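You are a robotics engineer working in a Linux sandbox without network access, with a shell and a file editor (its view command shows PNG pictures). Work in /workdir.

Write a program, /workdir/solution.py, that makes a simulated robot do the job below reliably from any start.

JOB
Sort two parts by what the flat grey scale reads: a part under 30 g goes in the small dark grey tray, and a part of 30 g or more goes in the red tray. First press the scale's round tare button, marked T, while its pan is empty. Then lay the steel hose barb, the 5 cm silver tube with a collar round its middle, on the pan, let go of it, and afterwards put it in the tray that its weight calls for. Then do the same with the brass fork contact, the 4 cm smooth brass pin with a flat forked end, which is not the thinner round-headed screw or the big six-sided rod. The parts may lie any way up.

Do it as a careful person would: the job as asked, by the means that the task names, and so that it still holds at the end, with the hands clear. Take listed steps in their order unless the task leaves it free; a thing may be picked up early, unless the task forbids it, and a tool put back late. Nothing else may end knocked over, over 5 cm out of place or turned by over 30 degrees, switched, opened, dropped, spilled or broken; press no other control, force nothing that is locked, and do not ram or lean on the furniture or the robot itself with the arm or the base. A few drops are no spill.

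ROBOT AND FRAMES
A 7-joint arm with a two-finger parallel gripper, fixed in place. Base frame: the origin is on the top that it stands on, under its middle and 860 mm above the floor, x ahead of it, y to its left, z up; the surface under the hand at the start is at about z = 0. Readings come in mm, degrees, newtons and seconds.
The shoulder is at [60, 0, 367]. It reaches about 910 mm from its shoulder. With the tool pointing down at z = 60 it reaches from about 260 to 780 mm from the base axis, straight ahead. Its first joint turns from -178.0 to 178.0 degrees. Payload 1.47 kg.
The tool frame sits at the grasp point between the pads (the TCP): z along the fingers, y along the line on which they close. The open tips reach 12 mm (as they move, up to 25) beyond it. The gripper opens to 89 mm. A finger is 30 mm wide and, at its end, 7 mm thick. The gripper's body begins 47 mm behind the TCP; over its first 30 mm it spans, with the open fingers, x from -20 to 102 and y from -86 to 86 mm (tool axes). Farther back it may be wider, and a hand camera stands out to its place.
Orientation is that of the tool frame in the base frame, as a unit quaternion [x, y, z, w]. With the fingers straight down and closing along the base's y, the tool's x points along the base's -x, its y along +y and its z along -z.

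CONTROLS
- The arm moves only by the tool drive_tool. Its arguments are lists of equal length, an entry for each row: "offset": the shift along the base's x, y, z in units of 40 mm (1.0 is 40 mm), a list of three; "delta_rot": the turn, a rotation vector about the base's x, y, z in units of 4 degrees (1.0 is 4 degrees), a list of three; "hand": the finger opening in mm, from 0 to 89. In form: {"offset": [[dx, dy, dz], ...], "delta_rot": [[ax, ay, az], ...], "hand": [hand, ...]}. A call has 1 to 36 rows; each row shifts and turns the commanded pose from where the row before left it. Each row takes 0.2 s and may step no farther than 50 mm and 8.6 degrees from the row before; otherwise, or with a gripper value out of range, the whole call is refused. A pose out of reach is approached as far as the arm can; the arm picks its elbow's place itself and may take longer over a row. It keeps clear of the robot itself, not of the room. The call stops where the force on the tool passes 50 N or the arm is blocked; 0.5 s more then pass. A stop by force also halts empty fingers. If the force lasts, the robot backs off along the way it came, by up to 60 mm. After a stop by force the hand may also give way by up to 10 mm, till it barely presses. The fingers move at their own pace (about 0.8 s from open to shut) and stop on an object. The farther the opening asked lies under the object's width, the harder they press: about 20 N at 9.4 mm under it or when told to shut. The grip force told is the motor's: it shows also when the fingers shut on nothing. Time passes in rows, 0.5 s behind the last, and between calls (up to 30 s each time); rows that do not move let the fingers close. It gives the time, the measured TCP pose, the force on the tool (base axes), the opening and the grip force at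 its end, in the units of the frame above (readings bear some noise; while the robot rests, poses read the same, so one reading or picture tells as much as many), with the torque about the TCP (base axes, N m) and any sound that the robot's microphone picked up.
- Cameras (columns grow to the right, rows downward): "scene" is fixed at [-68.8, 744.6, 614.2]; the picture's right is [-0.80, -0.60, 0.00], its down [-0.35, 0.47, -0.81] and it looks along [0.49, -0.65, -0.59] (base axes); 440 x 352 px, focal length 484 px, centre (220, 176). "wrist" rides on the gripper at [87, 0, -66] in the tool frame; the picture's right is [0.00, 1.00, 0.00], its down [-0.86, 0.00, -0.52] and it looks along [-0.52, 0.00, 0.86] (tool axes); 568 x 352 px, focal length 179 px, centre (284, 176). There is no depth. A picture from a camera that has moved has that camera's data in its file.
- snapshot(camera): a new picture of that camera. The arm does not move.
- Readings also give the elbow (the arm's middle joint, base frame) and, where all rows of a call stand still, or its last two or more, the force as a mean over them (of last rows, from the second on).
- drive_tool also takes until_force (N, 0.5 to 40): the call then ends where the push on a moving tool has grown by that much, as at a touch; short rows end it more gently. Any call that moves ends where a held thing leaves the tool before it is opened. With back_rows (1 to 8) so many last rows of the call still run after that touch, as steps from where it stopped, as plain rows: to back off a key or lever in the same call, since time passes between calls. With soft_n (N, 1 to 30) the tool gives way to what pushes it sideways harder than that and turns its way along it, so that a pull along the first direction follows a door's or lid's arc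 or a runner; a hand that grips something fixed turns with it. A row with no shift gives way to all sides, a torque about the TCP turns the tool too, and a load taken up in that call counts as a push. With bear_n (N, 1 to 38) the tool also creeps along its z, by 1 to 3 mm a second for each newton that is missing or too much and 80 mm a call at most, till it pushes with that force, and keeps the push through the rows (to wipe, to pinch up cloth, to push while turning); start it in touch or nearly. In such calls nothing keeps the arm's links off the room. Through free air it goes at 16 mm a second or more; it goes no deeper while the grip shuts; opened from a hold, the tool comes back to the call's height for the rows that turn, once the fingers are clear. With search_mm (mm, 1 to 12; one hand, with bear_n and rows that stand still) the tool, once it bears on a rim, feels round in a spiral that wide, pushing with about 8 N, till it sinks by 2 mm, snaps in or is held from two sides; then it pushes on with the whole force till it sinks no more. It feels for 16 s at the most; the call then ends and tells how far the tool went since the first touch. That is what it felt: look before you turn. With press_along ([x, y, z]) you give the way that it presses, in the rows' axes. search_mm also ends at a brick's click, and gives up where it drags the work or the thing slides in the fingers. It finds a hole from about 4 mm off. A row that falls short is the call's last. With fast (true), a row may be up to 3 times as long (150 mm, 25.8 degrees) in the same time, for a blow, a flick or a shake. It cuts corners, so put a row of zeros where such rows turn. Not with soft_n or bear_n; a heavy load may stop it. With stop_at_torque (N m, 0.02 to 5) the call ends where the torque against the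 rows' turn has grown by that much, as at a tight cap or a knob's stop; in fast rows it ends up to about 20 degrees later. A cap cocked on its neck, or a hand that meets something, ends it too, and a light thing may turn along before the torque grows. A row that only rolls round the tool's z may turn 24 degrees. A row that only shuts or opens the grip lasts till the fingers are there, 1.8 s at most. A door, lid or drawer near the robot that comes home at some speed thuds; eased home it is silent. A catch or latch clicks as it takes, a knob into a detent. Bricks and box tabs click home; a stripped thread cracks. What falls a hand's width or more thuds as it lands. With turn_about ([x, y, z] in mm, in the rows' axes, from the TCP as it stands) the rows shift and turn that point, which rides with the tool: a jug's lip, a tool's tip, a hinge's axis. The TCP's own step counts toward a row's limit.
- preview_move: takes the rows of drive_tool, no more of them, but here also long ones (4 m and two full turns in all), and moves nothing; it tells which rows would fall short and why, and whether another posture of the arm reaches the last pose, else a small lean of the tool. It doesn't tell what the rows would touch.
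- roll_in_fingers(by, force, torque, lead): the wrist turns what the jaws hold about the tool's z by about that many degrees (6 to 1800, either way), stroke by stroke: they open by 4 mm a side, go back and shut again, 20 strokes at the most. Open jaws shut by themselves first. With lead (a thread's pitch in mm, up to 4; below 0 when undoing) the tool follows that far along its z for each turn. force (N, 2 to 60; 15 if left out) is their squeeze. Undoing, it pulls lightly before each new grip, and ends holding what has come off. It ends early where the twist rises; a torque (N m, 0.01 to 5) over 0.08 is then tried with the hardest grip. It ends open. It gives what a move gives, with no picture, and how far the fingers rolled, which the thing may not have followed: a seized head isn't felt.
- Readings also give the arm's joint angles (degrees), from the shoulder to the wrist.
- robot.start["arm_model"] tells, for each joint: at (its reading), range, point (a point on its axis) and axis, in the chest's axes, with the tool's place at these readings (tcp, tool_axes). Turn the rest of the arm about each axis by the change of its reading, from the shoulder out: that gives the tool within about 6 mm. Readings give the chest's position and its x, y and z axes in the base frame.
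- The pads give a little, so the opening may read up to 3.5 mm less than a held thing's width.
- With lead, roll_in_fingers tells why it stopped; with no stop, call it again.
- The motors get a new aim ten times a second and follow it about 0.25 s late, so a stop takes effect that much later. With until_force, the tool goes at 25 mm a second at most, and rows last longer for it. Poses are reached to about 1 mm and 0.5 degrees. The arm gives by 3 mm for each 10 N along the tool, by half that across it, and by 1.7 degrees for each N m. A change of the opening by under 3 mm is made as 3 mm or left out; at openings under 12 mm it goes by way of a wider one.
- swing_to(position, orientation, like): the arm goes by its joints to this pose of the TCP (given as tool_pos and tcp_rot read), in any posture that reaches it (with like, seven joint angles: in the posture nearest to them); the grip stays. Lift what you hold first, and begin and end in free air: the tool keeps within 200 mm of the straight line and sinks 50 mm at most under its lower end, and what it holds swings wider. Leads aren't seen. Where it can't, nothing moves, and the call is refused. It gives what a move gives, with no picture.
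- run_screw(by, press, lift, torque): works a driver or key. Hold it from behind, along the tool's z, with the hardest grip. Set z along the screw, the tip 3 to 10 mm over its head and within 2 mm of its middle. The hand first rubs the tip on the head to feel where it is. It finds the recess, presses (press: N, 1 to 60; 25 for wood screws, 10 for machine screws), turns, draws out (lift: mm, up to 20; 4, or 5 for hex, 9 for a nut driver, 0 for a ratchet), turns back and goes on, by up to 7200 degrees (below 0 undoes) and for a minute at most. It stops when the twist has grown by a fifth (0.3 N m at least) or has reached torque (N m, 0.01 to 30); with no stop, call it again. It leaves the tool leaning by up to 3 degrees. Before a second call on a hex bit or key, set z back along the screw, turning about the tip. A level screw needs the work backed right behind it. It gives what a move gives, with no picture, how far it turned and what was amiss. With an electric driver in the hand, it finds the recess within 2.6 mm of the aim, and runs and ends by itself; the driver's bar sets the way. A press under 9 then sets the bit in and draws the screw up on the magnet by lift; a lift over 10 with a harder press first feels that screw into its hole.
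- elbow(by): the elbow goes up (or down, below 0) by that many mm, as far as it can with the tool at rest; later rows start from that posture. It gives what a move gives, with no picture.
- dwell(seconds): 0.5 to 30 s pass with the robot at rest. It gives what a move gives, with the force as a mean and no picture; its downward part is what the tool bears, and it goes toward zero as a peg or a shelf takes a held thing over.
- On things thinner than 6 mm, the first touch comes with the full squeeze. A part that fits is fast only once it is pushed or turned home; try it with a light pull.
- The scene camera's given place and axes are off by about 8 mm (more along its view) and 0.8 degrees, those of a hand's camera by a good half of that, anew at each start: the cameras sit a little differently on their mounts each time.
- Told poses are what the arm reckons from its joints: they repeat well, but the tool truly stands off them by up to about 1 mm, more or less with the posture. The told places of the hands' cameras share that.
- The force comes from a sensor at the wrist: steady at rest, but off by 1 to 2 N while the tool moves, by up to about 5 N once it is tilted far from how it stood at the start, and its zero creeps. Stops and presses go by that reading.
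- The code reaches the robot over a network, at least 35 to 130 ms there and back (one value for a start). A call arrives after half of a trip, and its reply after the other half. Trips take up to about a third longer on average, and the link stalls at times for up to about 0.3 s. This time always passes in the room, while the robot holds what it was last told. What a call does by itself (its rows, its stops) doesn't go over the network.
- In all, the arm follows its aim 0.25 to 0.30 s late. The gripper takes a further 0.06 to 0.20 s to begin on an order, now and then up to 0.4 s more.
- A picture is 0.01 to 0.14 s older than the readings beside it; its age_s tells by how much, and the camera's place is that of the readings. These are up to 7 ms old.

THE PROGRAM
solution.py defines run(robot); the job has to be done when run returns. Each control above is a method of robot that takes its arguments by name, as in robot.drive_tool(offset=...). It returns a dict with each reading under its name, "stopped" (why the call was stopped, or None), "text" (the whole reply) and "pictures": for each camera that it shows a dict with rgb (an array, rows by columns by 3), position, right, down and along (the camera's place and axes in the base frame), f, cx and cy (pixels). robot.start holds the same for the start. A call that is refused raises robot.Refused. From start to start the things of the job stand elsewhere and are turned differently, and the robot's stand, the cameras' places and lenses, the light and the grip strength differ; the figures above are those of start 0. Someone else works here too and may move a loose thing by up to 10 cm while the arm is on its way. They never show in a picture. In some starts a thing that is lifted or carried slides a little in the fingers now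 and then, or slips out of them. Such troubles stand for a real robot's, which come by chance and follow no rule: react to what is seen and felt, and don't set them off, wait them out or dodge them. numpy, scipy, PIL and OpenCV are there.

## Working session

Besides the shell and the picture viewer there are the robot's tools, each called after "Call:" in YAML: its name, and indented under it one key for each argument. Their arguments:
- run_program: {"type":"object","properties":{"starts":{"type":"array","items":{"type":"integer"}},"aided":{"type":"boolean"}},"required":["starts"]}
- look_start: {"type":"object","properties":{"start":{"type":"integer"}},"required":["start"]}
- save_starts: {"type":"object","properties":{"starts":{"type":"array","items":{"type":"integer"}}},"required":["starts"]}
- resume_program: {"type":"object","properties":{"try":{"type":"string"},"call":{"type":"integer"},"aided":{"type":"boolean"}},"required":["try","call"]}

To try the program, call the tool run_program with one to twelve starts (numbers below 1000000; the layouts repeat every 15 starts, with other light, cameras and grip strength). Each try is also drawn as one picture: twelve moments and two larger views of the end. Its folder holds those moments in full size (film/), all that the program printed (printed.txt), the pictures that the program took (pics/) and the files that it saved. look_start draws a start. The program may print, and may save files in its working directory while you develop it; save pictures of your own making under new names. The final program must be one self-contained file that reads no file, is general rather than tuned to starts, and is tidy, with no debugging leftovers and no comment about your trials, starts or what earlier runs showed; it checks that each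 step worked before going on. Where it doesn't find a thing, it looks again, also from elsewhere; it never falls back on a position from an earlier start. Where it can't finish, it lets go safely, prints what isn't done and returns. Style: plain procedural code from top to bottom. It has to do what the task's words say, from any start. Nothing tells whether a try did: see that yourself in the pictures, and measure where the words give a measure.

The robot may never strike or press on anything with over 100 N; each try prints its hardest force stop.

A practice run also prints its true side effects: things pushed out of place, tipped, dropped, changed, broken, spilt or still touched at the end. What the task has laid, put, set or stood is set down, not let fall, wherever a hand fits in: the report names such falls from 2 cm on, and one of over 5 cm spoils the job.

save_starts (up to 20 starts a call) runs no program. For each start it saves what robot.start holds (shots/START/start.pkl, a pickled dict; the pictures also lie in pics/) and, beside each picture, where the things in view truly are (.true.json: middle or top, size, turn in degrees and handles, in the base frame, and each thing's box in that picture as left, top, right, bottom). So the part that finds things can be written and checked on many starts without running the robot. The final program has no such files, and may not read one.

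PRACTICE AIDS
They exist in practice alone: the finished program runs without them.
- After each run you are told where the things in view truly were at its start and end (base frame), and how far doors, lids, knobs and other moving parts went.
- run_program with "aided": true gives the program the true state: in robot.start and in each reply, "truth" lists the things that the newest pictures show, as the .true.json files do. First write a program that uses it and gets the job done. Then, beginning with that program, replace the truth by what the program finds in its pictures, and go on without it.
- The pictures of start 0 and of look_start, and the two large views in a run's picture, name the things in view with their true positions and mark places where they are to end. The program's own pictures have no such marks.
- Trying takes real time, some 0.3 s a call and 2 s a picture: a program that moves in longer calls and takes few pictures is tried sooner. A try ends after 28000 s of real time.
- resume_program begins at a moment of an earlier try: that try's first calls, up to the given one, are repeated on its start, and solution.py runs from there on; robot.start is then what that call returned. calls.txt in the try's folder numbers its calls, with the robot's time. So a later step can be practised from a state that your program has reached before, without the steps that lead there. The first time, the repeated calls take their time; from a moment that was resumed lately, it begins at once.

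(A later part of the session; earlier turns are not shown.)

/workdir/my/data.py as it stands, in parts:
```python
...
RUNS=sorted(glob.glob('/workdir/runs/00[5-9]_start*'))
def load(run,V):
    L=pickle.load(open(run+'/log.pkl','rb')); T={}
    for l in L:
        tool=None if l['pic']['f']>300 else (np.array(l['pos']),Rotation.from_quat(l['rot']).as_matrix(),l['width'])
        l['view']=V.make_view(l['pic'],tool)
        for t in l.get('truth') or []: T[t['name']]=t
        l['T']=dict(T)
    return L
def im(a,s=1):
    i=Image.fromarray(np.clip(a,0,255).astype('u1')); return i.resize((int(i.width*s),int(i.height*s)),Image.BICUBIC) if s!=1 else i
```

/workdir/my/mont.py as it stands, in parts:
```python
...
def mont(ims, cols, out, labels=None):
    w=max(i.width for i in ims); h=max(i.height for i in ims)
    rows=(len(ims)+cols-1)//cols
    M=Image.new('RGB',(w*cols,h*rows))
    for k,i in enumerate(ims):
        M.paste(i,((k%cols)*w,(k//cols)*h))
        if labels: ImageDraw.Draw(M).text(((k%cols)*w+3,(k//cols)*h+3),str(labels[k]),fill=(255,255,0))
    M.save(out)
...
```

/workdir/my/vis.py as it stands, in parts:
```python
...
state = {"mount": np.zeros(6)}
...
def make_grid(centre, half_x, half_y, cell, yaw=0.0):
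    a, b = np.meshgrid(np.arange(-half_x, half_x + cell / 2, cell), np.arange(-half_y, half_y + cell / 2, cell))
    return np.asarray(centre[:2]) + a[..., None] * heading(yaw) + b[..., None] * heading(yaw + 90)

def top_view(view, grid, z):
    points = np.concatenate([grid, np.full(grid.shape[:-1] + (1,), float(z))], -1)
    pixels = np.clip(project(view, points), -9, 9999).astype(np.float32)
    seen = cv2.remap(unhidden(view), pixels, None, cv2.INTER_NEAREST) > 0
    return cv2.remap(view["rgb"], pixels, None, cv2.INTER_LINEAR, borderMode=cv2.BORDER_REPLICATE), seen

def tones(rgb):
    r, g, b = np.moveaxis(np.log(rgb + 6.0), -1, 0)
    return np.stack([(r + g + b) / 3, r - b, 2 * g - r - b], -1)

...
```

```bash
cd /workdir; cat my/collect3.py; cat my/data.py; cat my/lay.py; cat my/mont.py; cat my/t5.py
```

```text
import numpy as np, pickle
from scipy.spatial.transform import Rotation as Rot
S={}
def down(yaw, lean=0.0):
    c,s=np.cos(np.radians(yaw)),np.sin(np.radians(yaw))
    R=np.array([[c,s,0],[s,-c,0],[0,0,-1.0]])
    return R@Rot.from_euler('y',lean,degrees=True).as_matrix()
def note(r):
    S['r']=r; return r
def pose():
    return np.array(S['r']['tool_pos']),Rot.from_quat(S['r']['tcp_rot']).as_matrix()
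def move(robot,p,R=None,hand=None,step=45,**kw):
    p0,R0=pose()
    if R is None: R=R0
    if hand is not None: S['hand']=hand
    d=np.array(p,float)-p0; rv=Rot.from_matrix(R@R0.T).as_rotvec(degrees=True)
    n=int(max(1,np.ceil(np.linalg.norm(d)/step),np.ceil(np.linalg.norm(rv)/8)))
    r=note(robot.drive_tool(offset=[list(d/n/40)]*n,delta_rot=[list(rv/n/4)]*n,hand=[S['hand']]*n,**kw))
    return r
LOG=[]
def snap(robot,tag,cam='wrist'):
    r=robot.snapshot(camera=cam)
    LOG.append(dict(tag=tag,pic=r['pictures'][cam],pos=S['r']['tool_pos'],rot=S['r']['tcp_rot'],width=S['r']['width'],truth=r.get('truth')))
    pickle.dump(LOG,open('log.pkl','wb'))
    return r
import cv2
T={}
def upd(r):
    for t in r.get('truth') or []: T[t['name']]=t
def sn(robot,tag,cam='wrist'):
    upd(snap(robot,tag,cam))
def swing(robot,p,yaw,lean):
    az=np.degrees(np.arctan2(p[1],p[0]))
    r=note(robot.swing_to(position=list(p),orientation=list(Rot.from_matrix(down(yaw,lean)).as_quat()),like=[az,0,0,130,0,50,az-yaw]))
    if r["stopped"]: print(r["stopped"])
def cam_over(robot,xy,z,yaw,lean,tag,hand=None,sw=False):
    R=down(yaw,lean); p=np.array([xy[0],xy[1],z])-R@[87,0,-66]
    if sw: swing(robot,p,yaw,lean)
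    else: move(robot,p,R,hand=hand)
    note(robot.dwell(seconds=0.5)); sn(robot,tag)
def elbow(robot):
    r=note(robot.elbow(by=150))
def run(robot):
    note(robot.start); S['hand']=0; upd(robot.start)
    LOG.clear()
    for c in('scene','wrist'): LOG.append(dict(tag='start'+c,pic=robot.start['pictures'][c],pos=robot.start['tool_pos'],rot=robot.start['tcp_rot'],width=robot.start['width'],truth=robot.start['truth']))
    p,R=pose()
    move(robot,[p[0],p[1],340])
    c=robot.start['pictures']['scene']; hit=c['position']-c['along']*c['position'][2]/c['along'][2]
    az=np.degrees(np.arctan2(hit[1],hit[0]))
    cam_over(robot,520*hit[:2]/np.linalg.norm(hit[:2]),480,az,31,'first',sw=True)
    az=35.
    e=np.array([np.cos(np.radians(az)),np.sin(np.radians(az))]); t=np.array([-e[1],e[0]]); c=500*e
    for (a,b,yaw) in ((-20,130,-90),(70,-20,-30),(-30,-130,30),(-90,10,100)):
        cam_over(robot,c+a*e+b*t,470,az+yaw,20,'survey',sw=True)
        p,R=pose()
        for d in (40*e,40*t):
            move(robot,p+[*d,0],R); note(robot.dwell(seconds=0.5)); sn(robot,'side')
    pan=np.array(T['parts scale pan']['top'])
    R=down(135); q=pan[:2]+[-25,25]
    if robot.start['tool_pos'][0]>500:
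        move(robot,[q[0],q[1],150],R)
        for k in range(7):
            move(robot,[q[0]+k,q[1],46],R); move(robot,[q[0]+k,q[1],36],R,step=1,until_force=2+k); sn(robot,'digit'); sn(robot,'digit')
        move(robot,[q[0],q[1],90],R)
import pickle,glob,sys,numpy as np
sys.path.insert(0,'/workdir/my')
from scipy.spatial.transform import Rotation
from PIL import Image
from mont import mont
np.set_printoptions(precision=2,suppress=True,linewidth=170)
RUNS=sorted(glob.glob('/workdir/runs/00[5-9]_start*'))
def load(run,V):
    L=pickle.load(open(run+'/log.pkl','rb')); T={}
    for l in L:
        tool=None if l['pic']['f']>300 else (np.array(l['pos']),Rotation.from_quat(l['rot']).as_matrix(),l['width'])
        l['view']=V.make_view(l['pic'],tool)
        for t in l.get('truth') or []: T[t['name']]=t
        l['T']=dict(T)
    return L
def im(a,s=1):
    i=Image.fromarray(np.clip(a,0,255).astype('u1')); return i.resize((int(i.width*s),int(i.height*s)),Image.BICUBIC) if s!=1 else i
import json,pickle,numpy as np,cv2
def truth(s):
    T={}
    for c in('scene','wrist'):
        for t in json.load(open(f'/workdir/shots/{s}/pics/000_{c}.true.json'))['things']: T[t['name']]=t
    return T
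if __name__=='__main__':
  for s in range(20):
    T=truth(s); b=np.array(T['parts scale tare button']['centre'][:2])-[310,446]
    o=[]
    for n in('grey counting tray','red tray for rejects'):
        if n in T:
            p=np.array(T[n]['centre'][:2])-b; o.append((n[:3],int((p[0]+p[1])*.707),int((p[1]-p[0])*.707),T[n]['yaw']))
    c=pickle.load(open(f'shots/{s}/start.pkl','rb'))['pictures']['scene']
    X,Y=np.meshgrid(np.arange(-800,800,10.),np.arange(-800,800,10.)); P=np.stack([X,Y,0*X],-1)-c['position']
    z=P@c['along']; u=c['cx']+c['f']*(P@c['right'])/z; v=c['cy']+c['f']*(P@c['down'])/z
    ok=(z>0)&(u>0)&(u<439)&(v>0)&(v<351)&(np.hypot(X,Y)>300)&(np.hypot(X,Y)<750)
    im=cv2.remap(c['rgb'],u.astype('f4'),v.astype('f4'),1); h=cv2.cvtColor(im,cv2.COLOR_RGB2HSV)
    w=ok&(h[...,0]>6)&(h[...,0]<20)&(h[...,1]>80)&(h[...,2]>40)
    print(s,b,o,'wood',int(X[w].mean()),int(Y[w].mean()),w.sum())
import sys, pickle, numpy as np
from PIL import Image, ImageDraw
def mont(ims, cols, out, labels=None):
    w=max(i.width for i in ims); h=max(i.height for i in ims)
    rows=(len(ims)+cols-1)//cols
    M=Image.new('RGB',(w*cols,h*rows))
    for k,i in enumerate(ims):
        M.paste(i,((k%cols)*w,(k//cols)*h))
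        if labels: ImageDraw.Draw(M).text(((k%cols)*w+3,(k//cols)*h+3),str(labels[k]),fill=(255,255,0))
    M.save(out)
if __name__=='__main__':
    for cam in ('scene','wrist'):
        ims=[Image.fromarray(pickle.load(open(f'shots/{s}/start.pkl','rb'))['pictures'][cam]['rgb']) for s in range(16)]
        mont(ims[:8],4 if cam=='scene' else 3,f'my/{cam}_a.png',range(8))
        mont(ims[8:],4 if cam=='scene' else 3,f'my/{cam}_b.png',range(8,16))
from data import *
import vis as V,cv2
L=load('/workdir/runs/009_start9',V); V.state['mount']=pickle.load(open('/workdir/runs/009_start9/mount.pkl','rb'))
lab=[41,43,17,15,48,42,27,21,52,50,50,49,67,58]
G={}
for l,n in zip([l for l in L if l['tag']=='digit'],lab):
    c=np.array(l['T']['parts scale']['centre'][:2])+V.heading(-45)*-86
    rgb,seen=V.top_view(l['view'],V.make_grid(c,28,10.5,0.125,-135),18); g=rgb[::-1].mean(-1)
    ink=np.clip((np.percentile(g,80)-g)/(np.percentile(g,80)-np.percentile(g,3)),0,1)
    k,lb,st,_=cv2.connectedComponentsWithStats((ink>0.5).astype('u1')); st=st[1:][np.argsort(st[1:,0])]
    print(n,[(s[0]/8-28,s[1]/8-10.5,s[2]/8,s[3]/8) for s in st.tolist()] if n in(41,17,50,43) else '')
    gx,gy=st[-1][:2]
    for i,ch in enumerate(str(n)):
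        M=np.float32([[1,0,-(gx-8*(28.6-11.2*i))],[0,1,-(gy-8*4.0)]])
        G.setdefault(ch,[]).append(cv2.warpAffine(ink,M,(90,120)))
mont([im(255*np.mean(G[c],0)) for c in sorted(G)],10,'v.png')
pickle.dump(G,open('glyphs.pkl','wb'))
rows=[cv2.resize(np.mean(G[c],0),(10,13),interpolation=cv2.INTER_AREA) for c in sorted(G)]
for r in range(13): print(' '.join(''.join('.+#'[int(np.clip(round(v*2),0,2))] for v in t[r]) for t in rows))
```

View /workdir/start0/pics/000_scene.png

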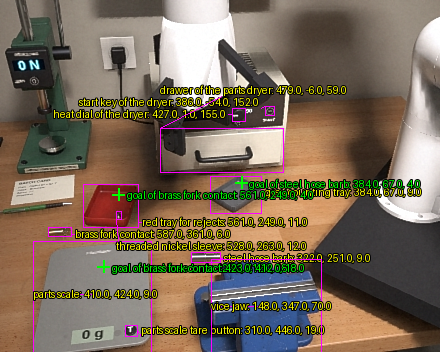

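```bash
cd /workdir/my; cat > t6.py <<'E'
from data import *
L=pickle.load(open('/workdir/runs/009_start16/log.pkl','rb'))
ims=[im(l['pic']['rgb']) for l in L if l['tag'] in('startscene','first','survey')]
mont(ims,3,'v.png')
T={}
for l in L:
    for t in l.get('truth') or []: T[t['name']]=t
for n,t in T.items(): print(n,{k:v for k,v in t.items() if k not in('name','box','box_px')})
E
python3 t6.py
```

```text
parts scale tare button {'centre': [310.0, 446.0, 19.0], 'handles': [[310.0, 446.0, 21.0]], 'moves': 'slides', 'axis': [0.0, 0.0, -1.0], 'now': -0.0, 'shut_open': [0.0, 2.0]}
steel hose barb {'centre': [322.0, 251.0, 9.0], 'size': [18.0, 18.0, 51.0], 'yaw': -135.0, 'tilt': 97, 'foot_top_z': [-3.0, 21.0]}
parts scale pan {'top': [423.0, 412.0, 18.0], 'size': [146.0, 140.0], 'yaw': -135.0}
count tray {'top': [358.0, 132.0, 4.0], 'size': [84.0, 64.0], 'yaw': -37.0}
brass fork contact {'centre': [587.0, 361.0, 6.0], 'size': [12.0, 13.0, 40.0], 'yaw': -135.0, 'tilt': 90, 'foot_top_z': [0.0, 12.0]}
reject tray {'top': [638.0, 141.0, 4.0], 'size': [104.0, 79.0], 'yaw': -38.0}
power switch of the dryer {'centre': [532.0, 97.0, 150.0], 'handles': [[529.0, 100.0, 156.0]], 'moves': 'turns', 'axis': [-0.71, -0.71, 0.0], 'pivot': [532.0, 97.0, 150.0], 'now': 9.0, 'shut_open': [9.0, -9.0]}
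heat dial of the dryer {'centre': [427.0, 1.0, 155.0], 'handles': [[425.0, 4.0, 155.0]], 'moves': 'turns', 'axis': [0.71, -0.71, 0.0], 'pivot': [435.0, -7.0, 155.0], 'now': -90.0, 'shut_open': [-90.0, 90.0]}
parts scale {'centre': [410.0, 424.0, 9.0], 'size': [170.0, 220.0, 18.0], 'yaw': -135.0, 'tilt': 0, 'foot_top_z': [0.0, 18.0]}
zero key of the tester {'centre': [770.0, 228.0, 217.0], 'handles': [[769.0, 229.0, 217.0]], 'moves': 'slides', 'axis': [0.71, -0.71, 0.0], 'now': -0.0, 'shut_open': [0.0, 2.0]}
grey counting tray {'centre': [358.0, 132.0, 9.0], 'size': [90.0, 70.0, 18.0], 'yaw': -37.0, 'tilt': 0, 'foot_top_z': [0.0, 18.0]}
ram of the tester {'centre': [810.0, 195.0, 238.0], 'moves': 'slides', 'axis': [0.0, 0.0, -1.0], 'now': -0.0, 'shut_open': [0.0, 76.0]}
red tray for rejects {'centre': [638.0, 141.0, 11.0], 'size': [110.0, 85.0, 22.0], 'yaw': -38.0, 'tilt': 0, 'foot_top_z': [0.0, 22.0]}
drawer of the parts dryer {'centre': [479.0, -6.0, 59.0], 'handles': [[426.0, 47.0, 70.0]], 'moves': 'slides', 'axis': [-0.71, 0.71, 0.0], 'now': 0.0, 'shut_open': [0.0, 160.0]}
vice jaw {'centre': [148.0, 347.0, 70.0], 'moves': 'slides', 'axis': [-0.71, 0.71, 0.0], 'now': 0.0, 'shut_open': [0.0, 80.0]}
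pen {'centre': [684.0, 342.0, 5.0], 'size': [142.0, 12.0, 10.0], 'yaw': -131.0, 'tilt': 0, 'foot_top_z': [0.0, 10.0]}
start key of the dryer {'centre': [386.0, -54.0, 152.0], 'handles': [[385.0, -53.0, 152.0]], 'moves': 'slides', 'axis': [0.71, -0.71, 0.0], 'now': -0.0, 'shut_open': [0.0, 2.0]}
vice screw bar {'centre': [95.0, 400.0, 46.0], 'handles': [[94.0, 401.0, 46.0]], 'moves': 'turns', 'axis': [-0.71, 0.71, 0.0], 'pivot': [107.0, 388.0, 46.0], 'now': 0.0, 'shut_open': [0.0, 200.0]}
parts dryer {'centre': [540.0, -66.0, 103.0], 'size': [280.0, 232.0, 205.0], 'yaw': -135.0, 'tilt': 0, 'foot_top_z': [0.0, 205.0]}
bottom second small parts cabinet drawer {'centre': [688.0, -110.0, 419.0], 'handles': [[629.0, -51.0, 434.0]], 'moves': 'slides', 'axis': [-0.71, 0.71, 0.0], 'now': 0.0, 'shut_open': [0.0, 125.0]}
bottom left small parts cabinet drawer {'centre': [756.0, -41.0, 419.0], 'handles': [[698.0, 17.0, 434.0]], 'moves': 'slides', 'axis': [-0.71, 0.71, 0.0], 'now': 0.0, 'shut_open': [0.0, 125.0]}
third left small parts cabinet drawer {'centre': [756.0, -41.0, 492.0], 'handles': [[698.0, 17.0, 507.0]], 'moves': 'slides', 'axis': [-0.71, 0.71, 0.0], 'now': 0.0, 'shut_open': [0.0, 125.0]}
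lever of the compression tester {'centre': [819.0, 110.0, 335.0], 'handles': [[829.0, 97.0, 427.0]], 'moves': 'turns', 'axis': [-0.71, -0.71, 0.0], 'pivot': [845.0, 159.0, 235.0], 'now': -0.0, 'shut_open': [0.0, 110.0]}
```

View /workdir/my/v.png

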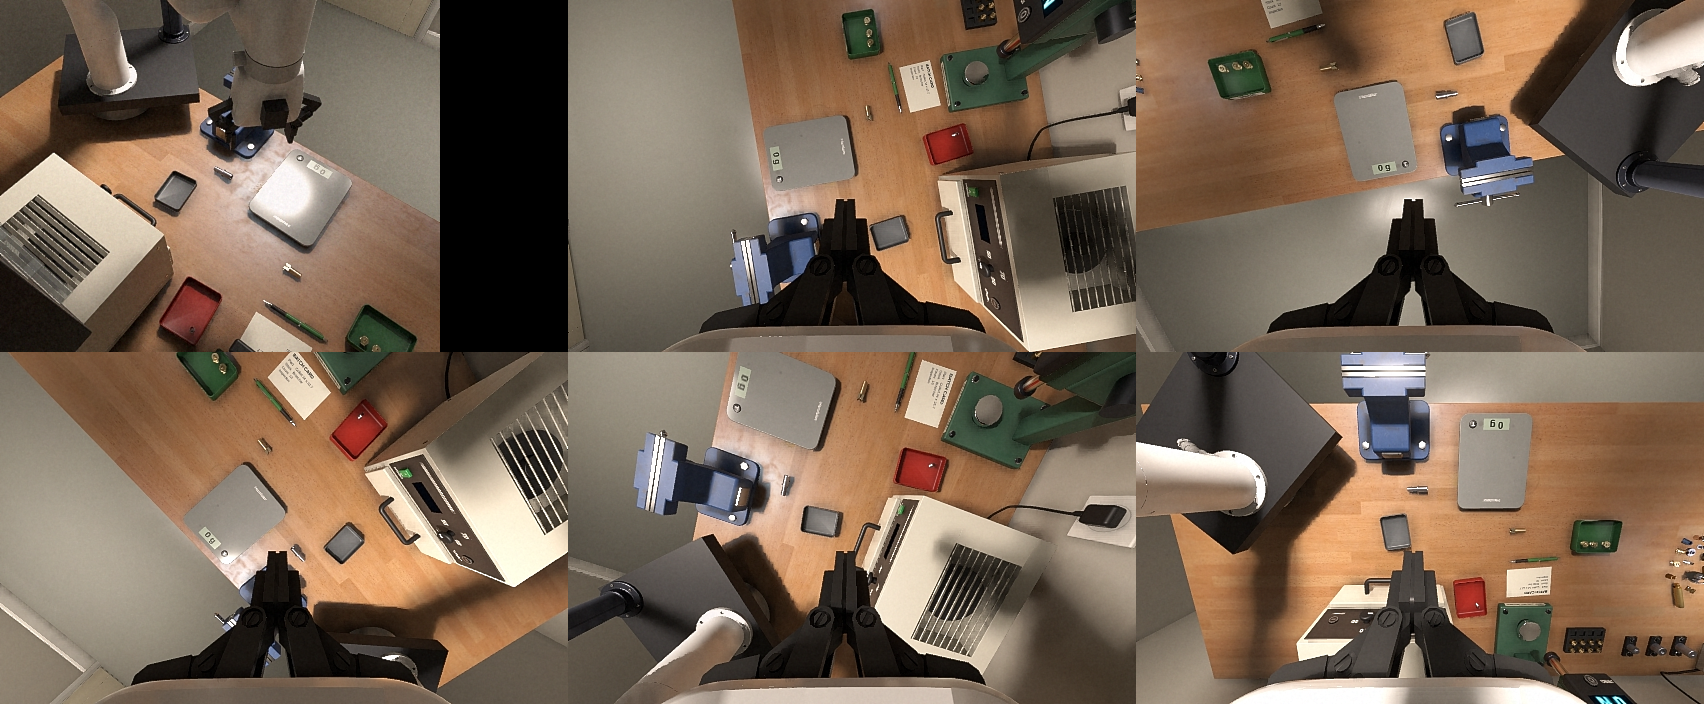

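```bash
cd /workdir/my; cat > t7.py <<'E'
from data import *
import vis as V,cv2
ims=[];lab=[]
for run in RUNS:
    L=load(run,V)
    try: V.state['mount']=pickle.load(open(run+'/mount.pkl','rb'))
    except Exception: print('no mount',run); continue
    print(run[-12:],[l['tag'][:22] for l in L if l['tag'] not in('survey','side','digit')][3:] if run.endswith(('008_start7','start1')) else '')
    for l in L:
        for n in('steel hose barb','brass fork contact'):
            if l['tag'].startswith(n):
                c=l['T'][n]['centre']
                rgb,seen=V.top_view(l['view'],V.make_grid(c,45,45,0.5,45),c[2])
                ims.append(im(rgb*(0.4+0.6*seen[...,None]))); lab.append(run[-7:]+' %d'%l['pos'][2])
print(len(ims)); mont(ims[:50],10,'v.png',lab)
E
python3 t7.py
```

```text
s/005_start1 ['scale', 'scale', 'steel hose barb', 'steel hose barb', 'steel hose barb', 'steel hose barb hover', 'brass fork contact', 'brass fork contact', 'brass fork contact', 'brass fork contact hov', 'reject tray', 'reject tray hover', 'count tray', 'count tray hover']
/006_start11 
/006_start13 
/006_start15 
s/006_start3 
s/006_start4 
s/006_start7 
s/008_start7 ['empty', 'hover', 'held', 'over pan', 'steel hose barb pan', 'steel hose barb pan', 'steel hose barb pan', 'steel hose barb pan', 'steel hose barb pan', 'over count tray', 'steel hose barb tray', 'steel hose barb tray', 'hover', 'held', 'over pan', 'brass fork contact pan', 'brass fork contact pan', 'brass fork contact pan', 'brass fork contact pan', 'brass fork contact pan', 'over reject tray', 'brass fork contact tra', 'brass fork contact tra']
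/009_start12 
/009_start16 
s/009_start9 
70
```

View /workdir/my/v.png

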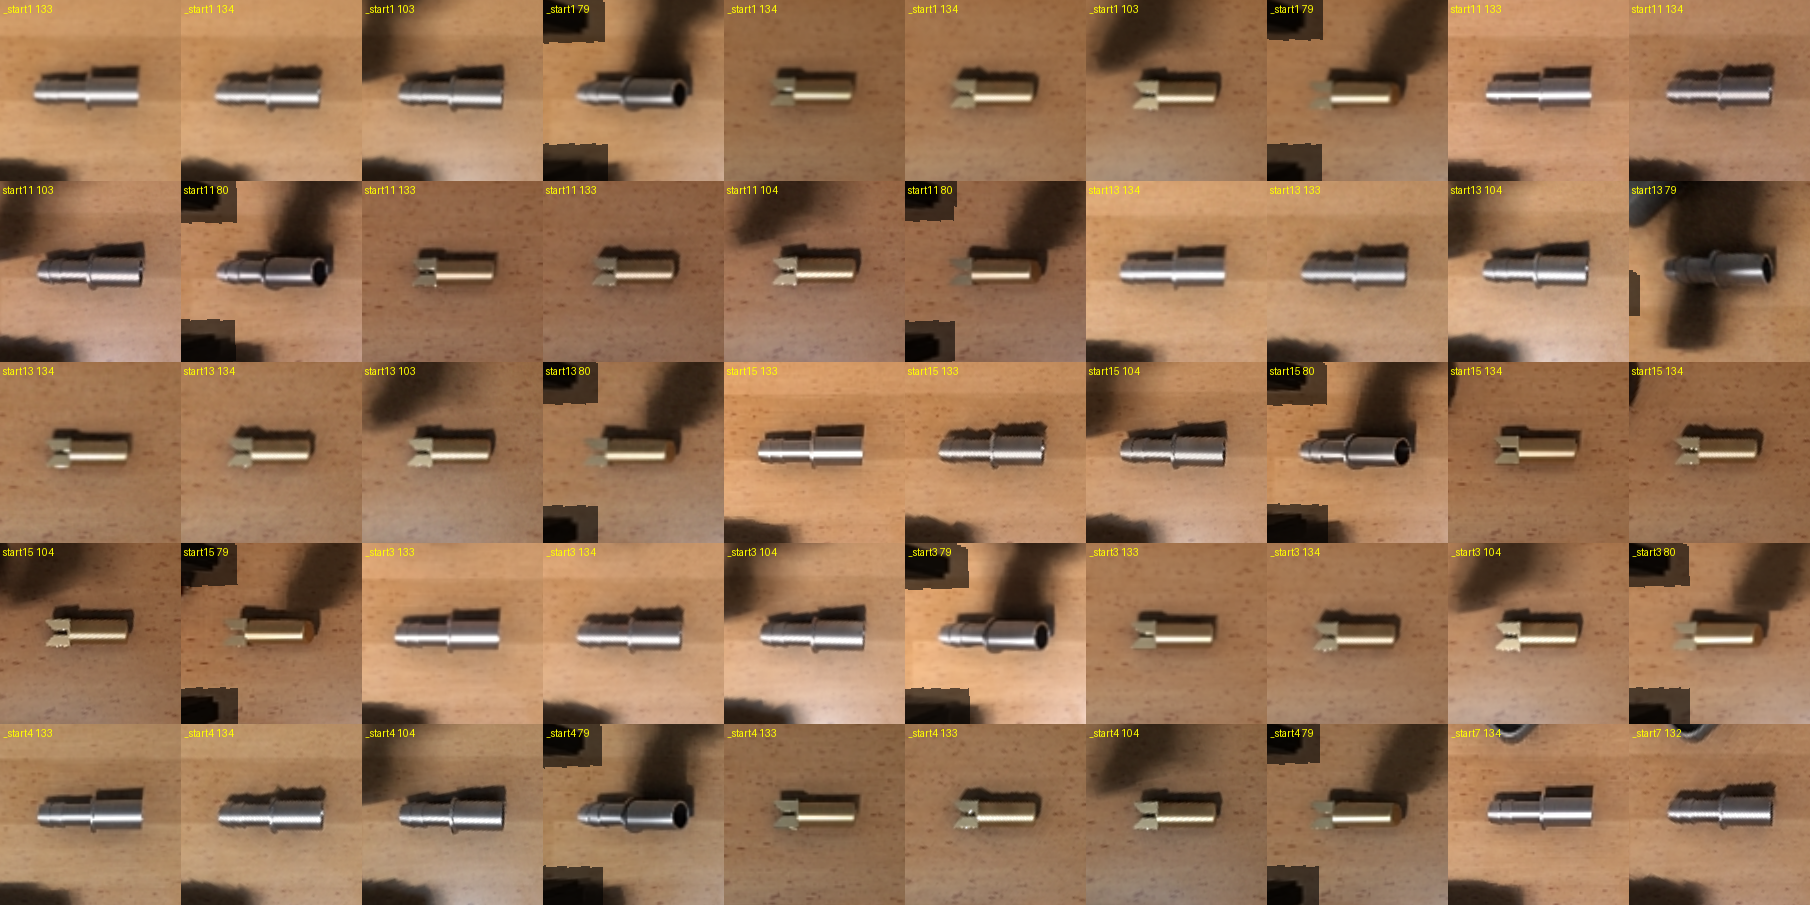

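```bash
cd /workdir/my; cat > t8.py <<'E'
from data import *
import vis as V,cv2
ims=[];lab=[]
for run in ['/workdir/runs/008_start7']:
    L=load(run,V)
    V.state['mount']=pickle.load(open(run+'/mount.pkl','rb'))
    for l in L:
        for n in('steel hose barb','brass fork contact'):
            if l['tag'].startswith(n):
                c=l['T'][n]['centre']
                rgb,seen=V.top_view(l['view'],V.make_grid(c,60,60,1,45),c[2])
                t=V.tones(cv2.GaussianBlur(rgb,(0,0),1)); d=t-np.median(t[seen],0)
                col=np.concatenate([rgb*(0.4+0.6*seen[...,None])]+[np.repeat(128+d[...,k:k+1]*s,3,-1) for k,s in((0,120),(1,300),(2,500))],0)
                ims.append(im(col)); lab.append(' %d'%l['pos'][2]); print(l['tag'],np.median(t[seen],0),np.median(t[57:64,45:76].reshape(-1,3),0))
print(len(ims)); mont(ims[:50],14,'v.png',lab)
E
python3 t8.py
```

```text
steel hose barb pan [4.91 0.07 0.01] [ 4.7   0.03 -0.03]
steel hose barb pan [4.93 0.06 0.01] [ 4.74  0.04 -0.03]
steel hose barb pan [4.87 0.07 0.01] [ 4.66  0.03 -0.02]
steel hose barb pan [4.84 0.07 0.01] [ 4.6   0.05 -0.01]
steel hose barb pan [4.88 0.07 0.01] [ 4.64  0.03 -0.03]
steel hose barb tray [ 4.76  0.53 -0.01] [ 4.5  -0.01 -0.05]
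steel hose barb tray [ 4.81  0.5  -0.01] [ 4.47 -0.01 -0.06]
brass fork contact pan [4.79 0.07 0.01] [4.67 0.08 0.02]
brass fork contact pan [4.88 0.07 0.01] [4.75 0.09 0.02]
brass fork contact pan [4.88 0.07 0.01] [4.73 0.11 0.02]
brass fork contact pan [4.86 0.07 0.01] [4.78 0.11 0.02]
brass fork contact pan [4.98 0.07 0.01] [4.87 0.09 0.02]
brass fork contact tray [ 4.22  1.15 -0.86] [ 4.17  1.   -0.35]
brass fork contact tray [ 4.24  1.12 -0.84] [ 4.17  0.98 -0.36]
14
```

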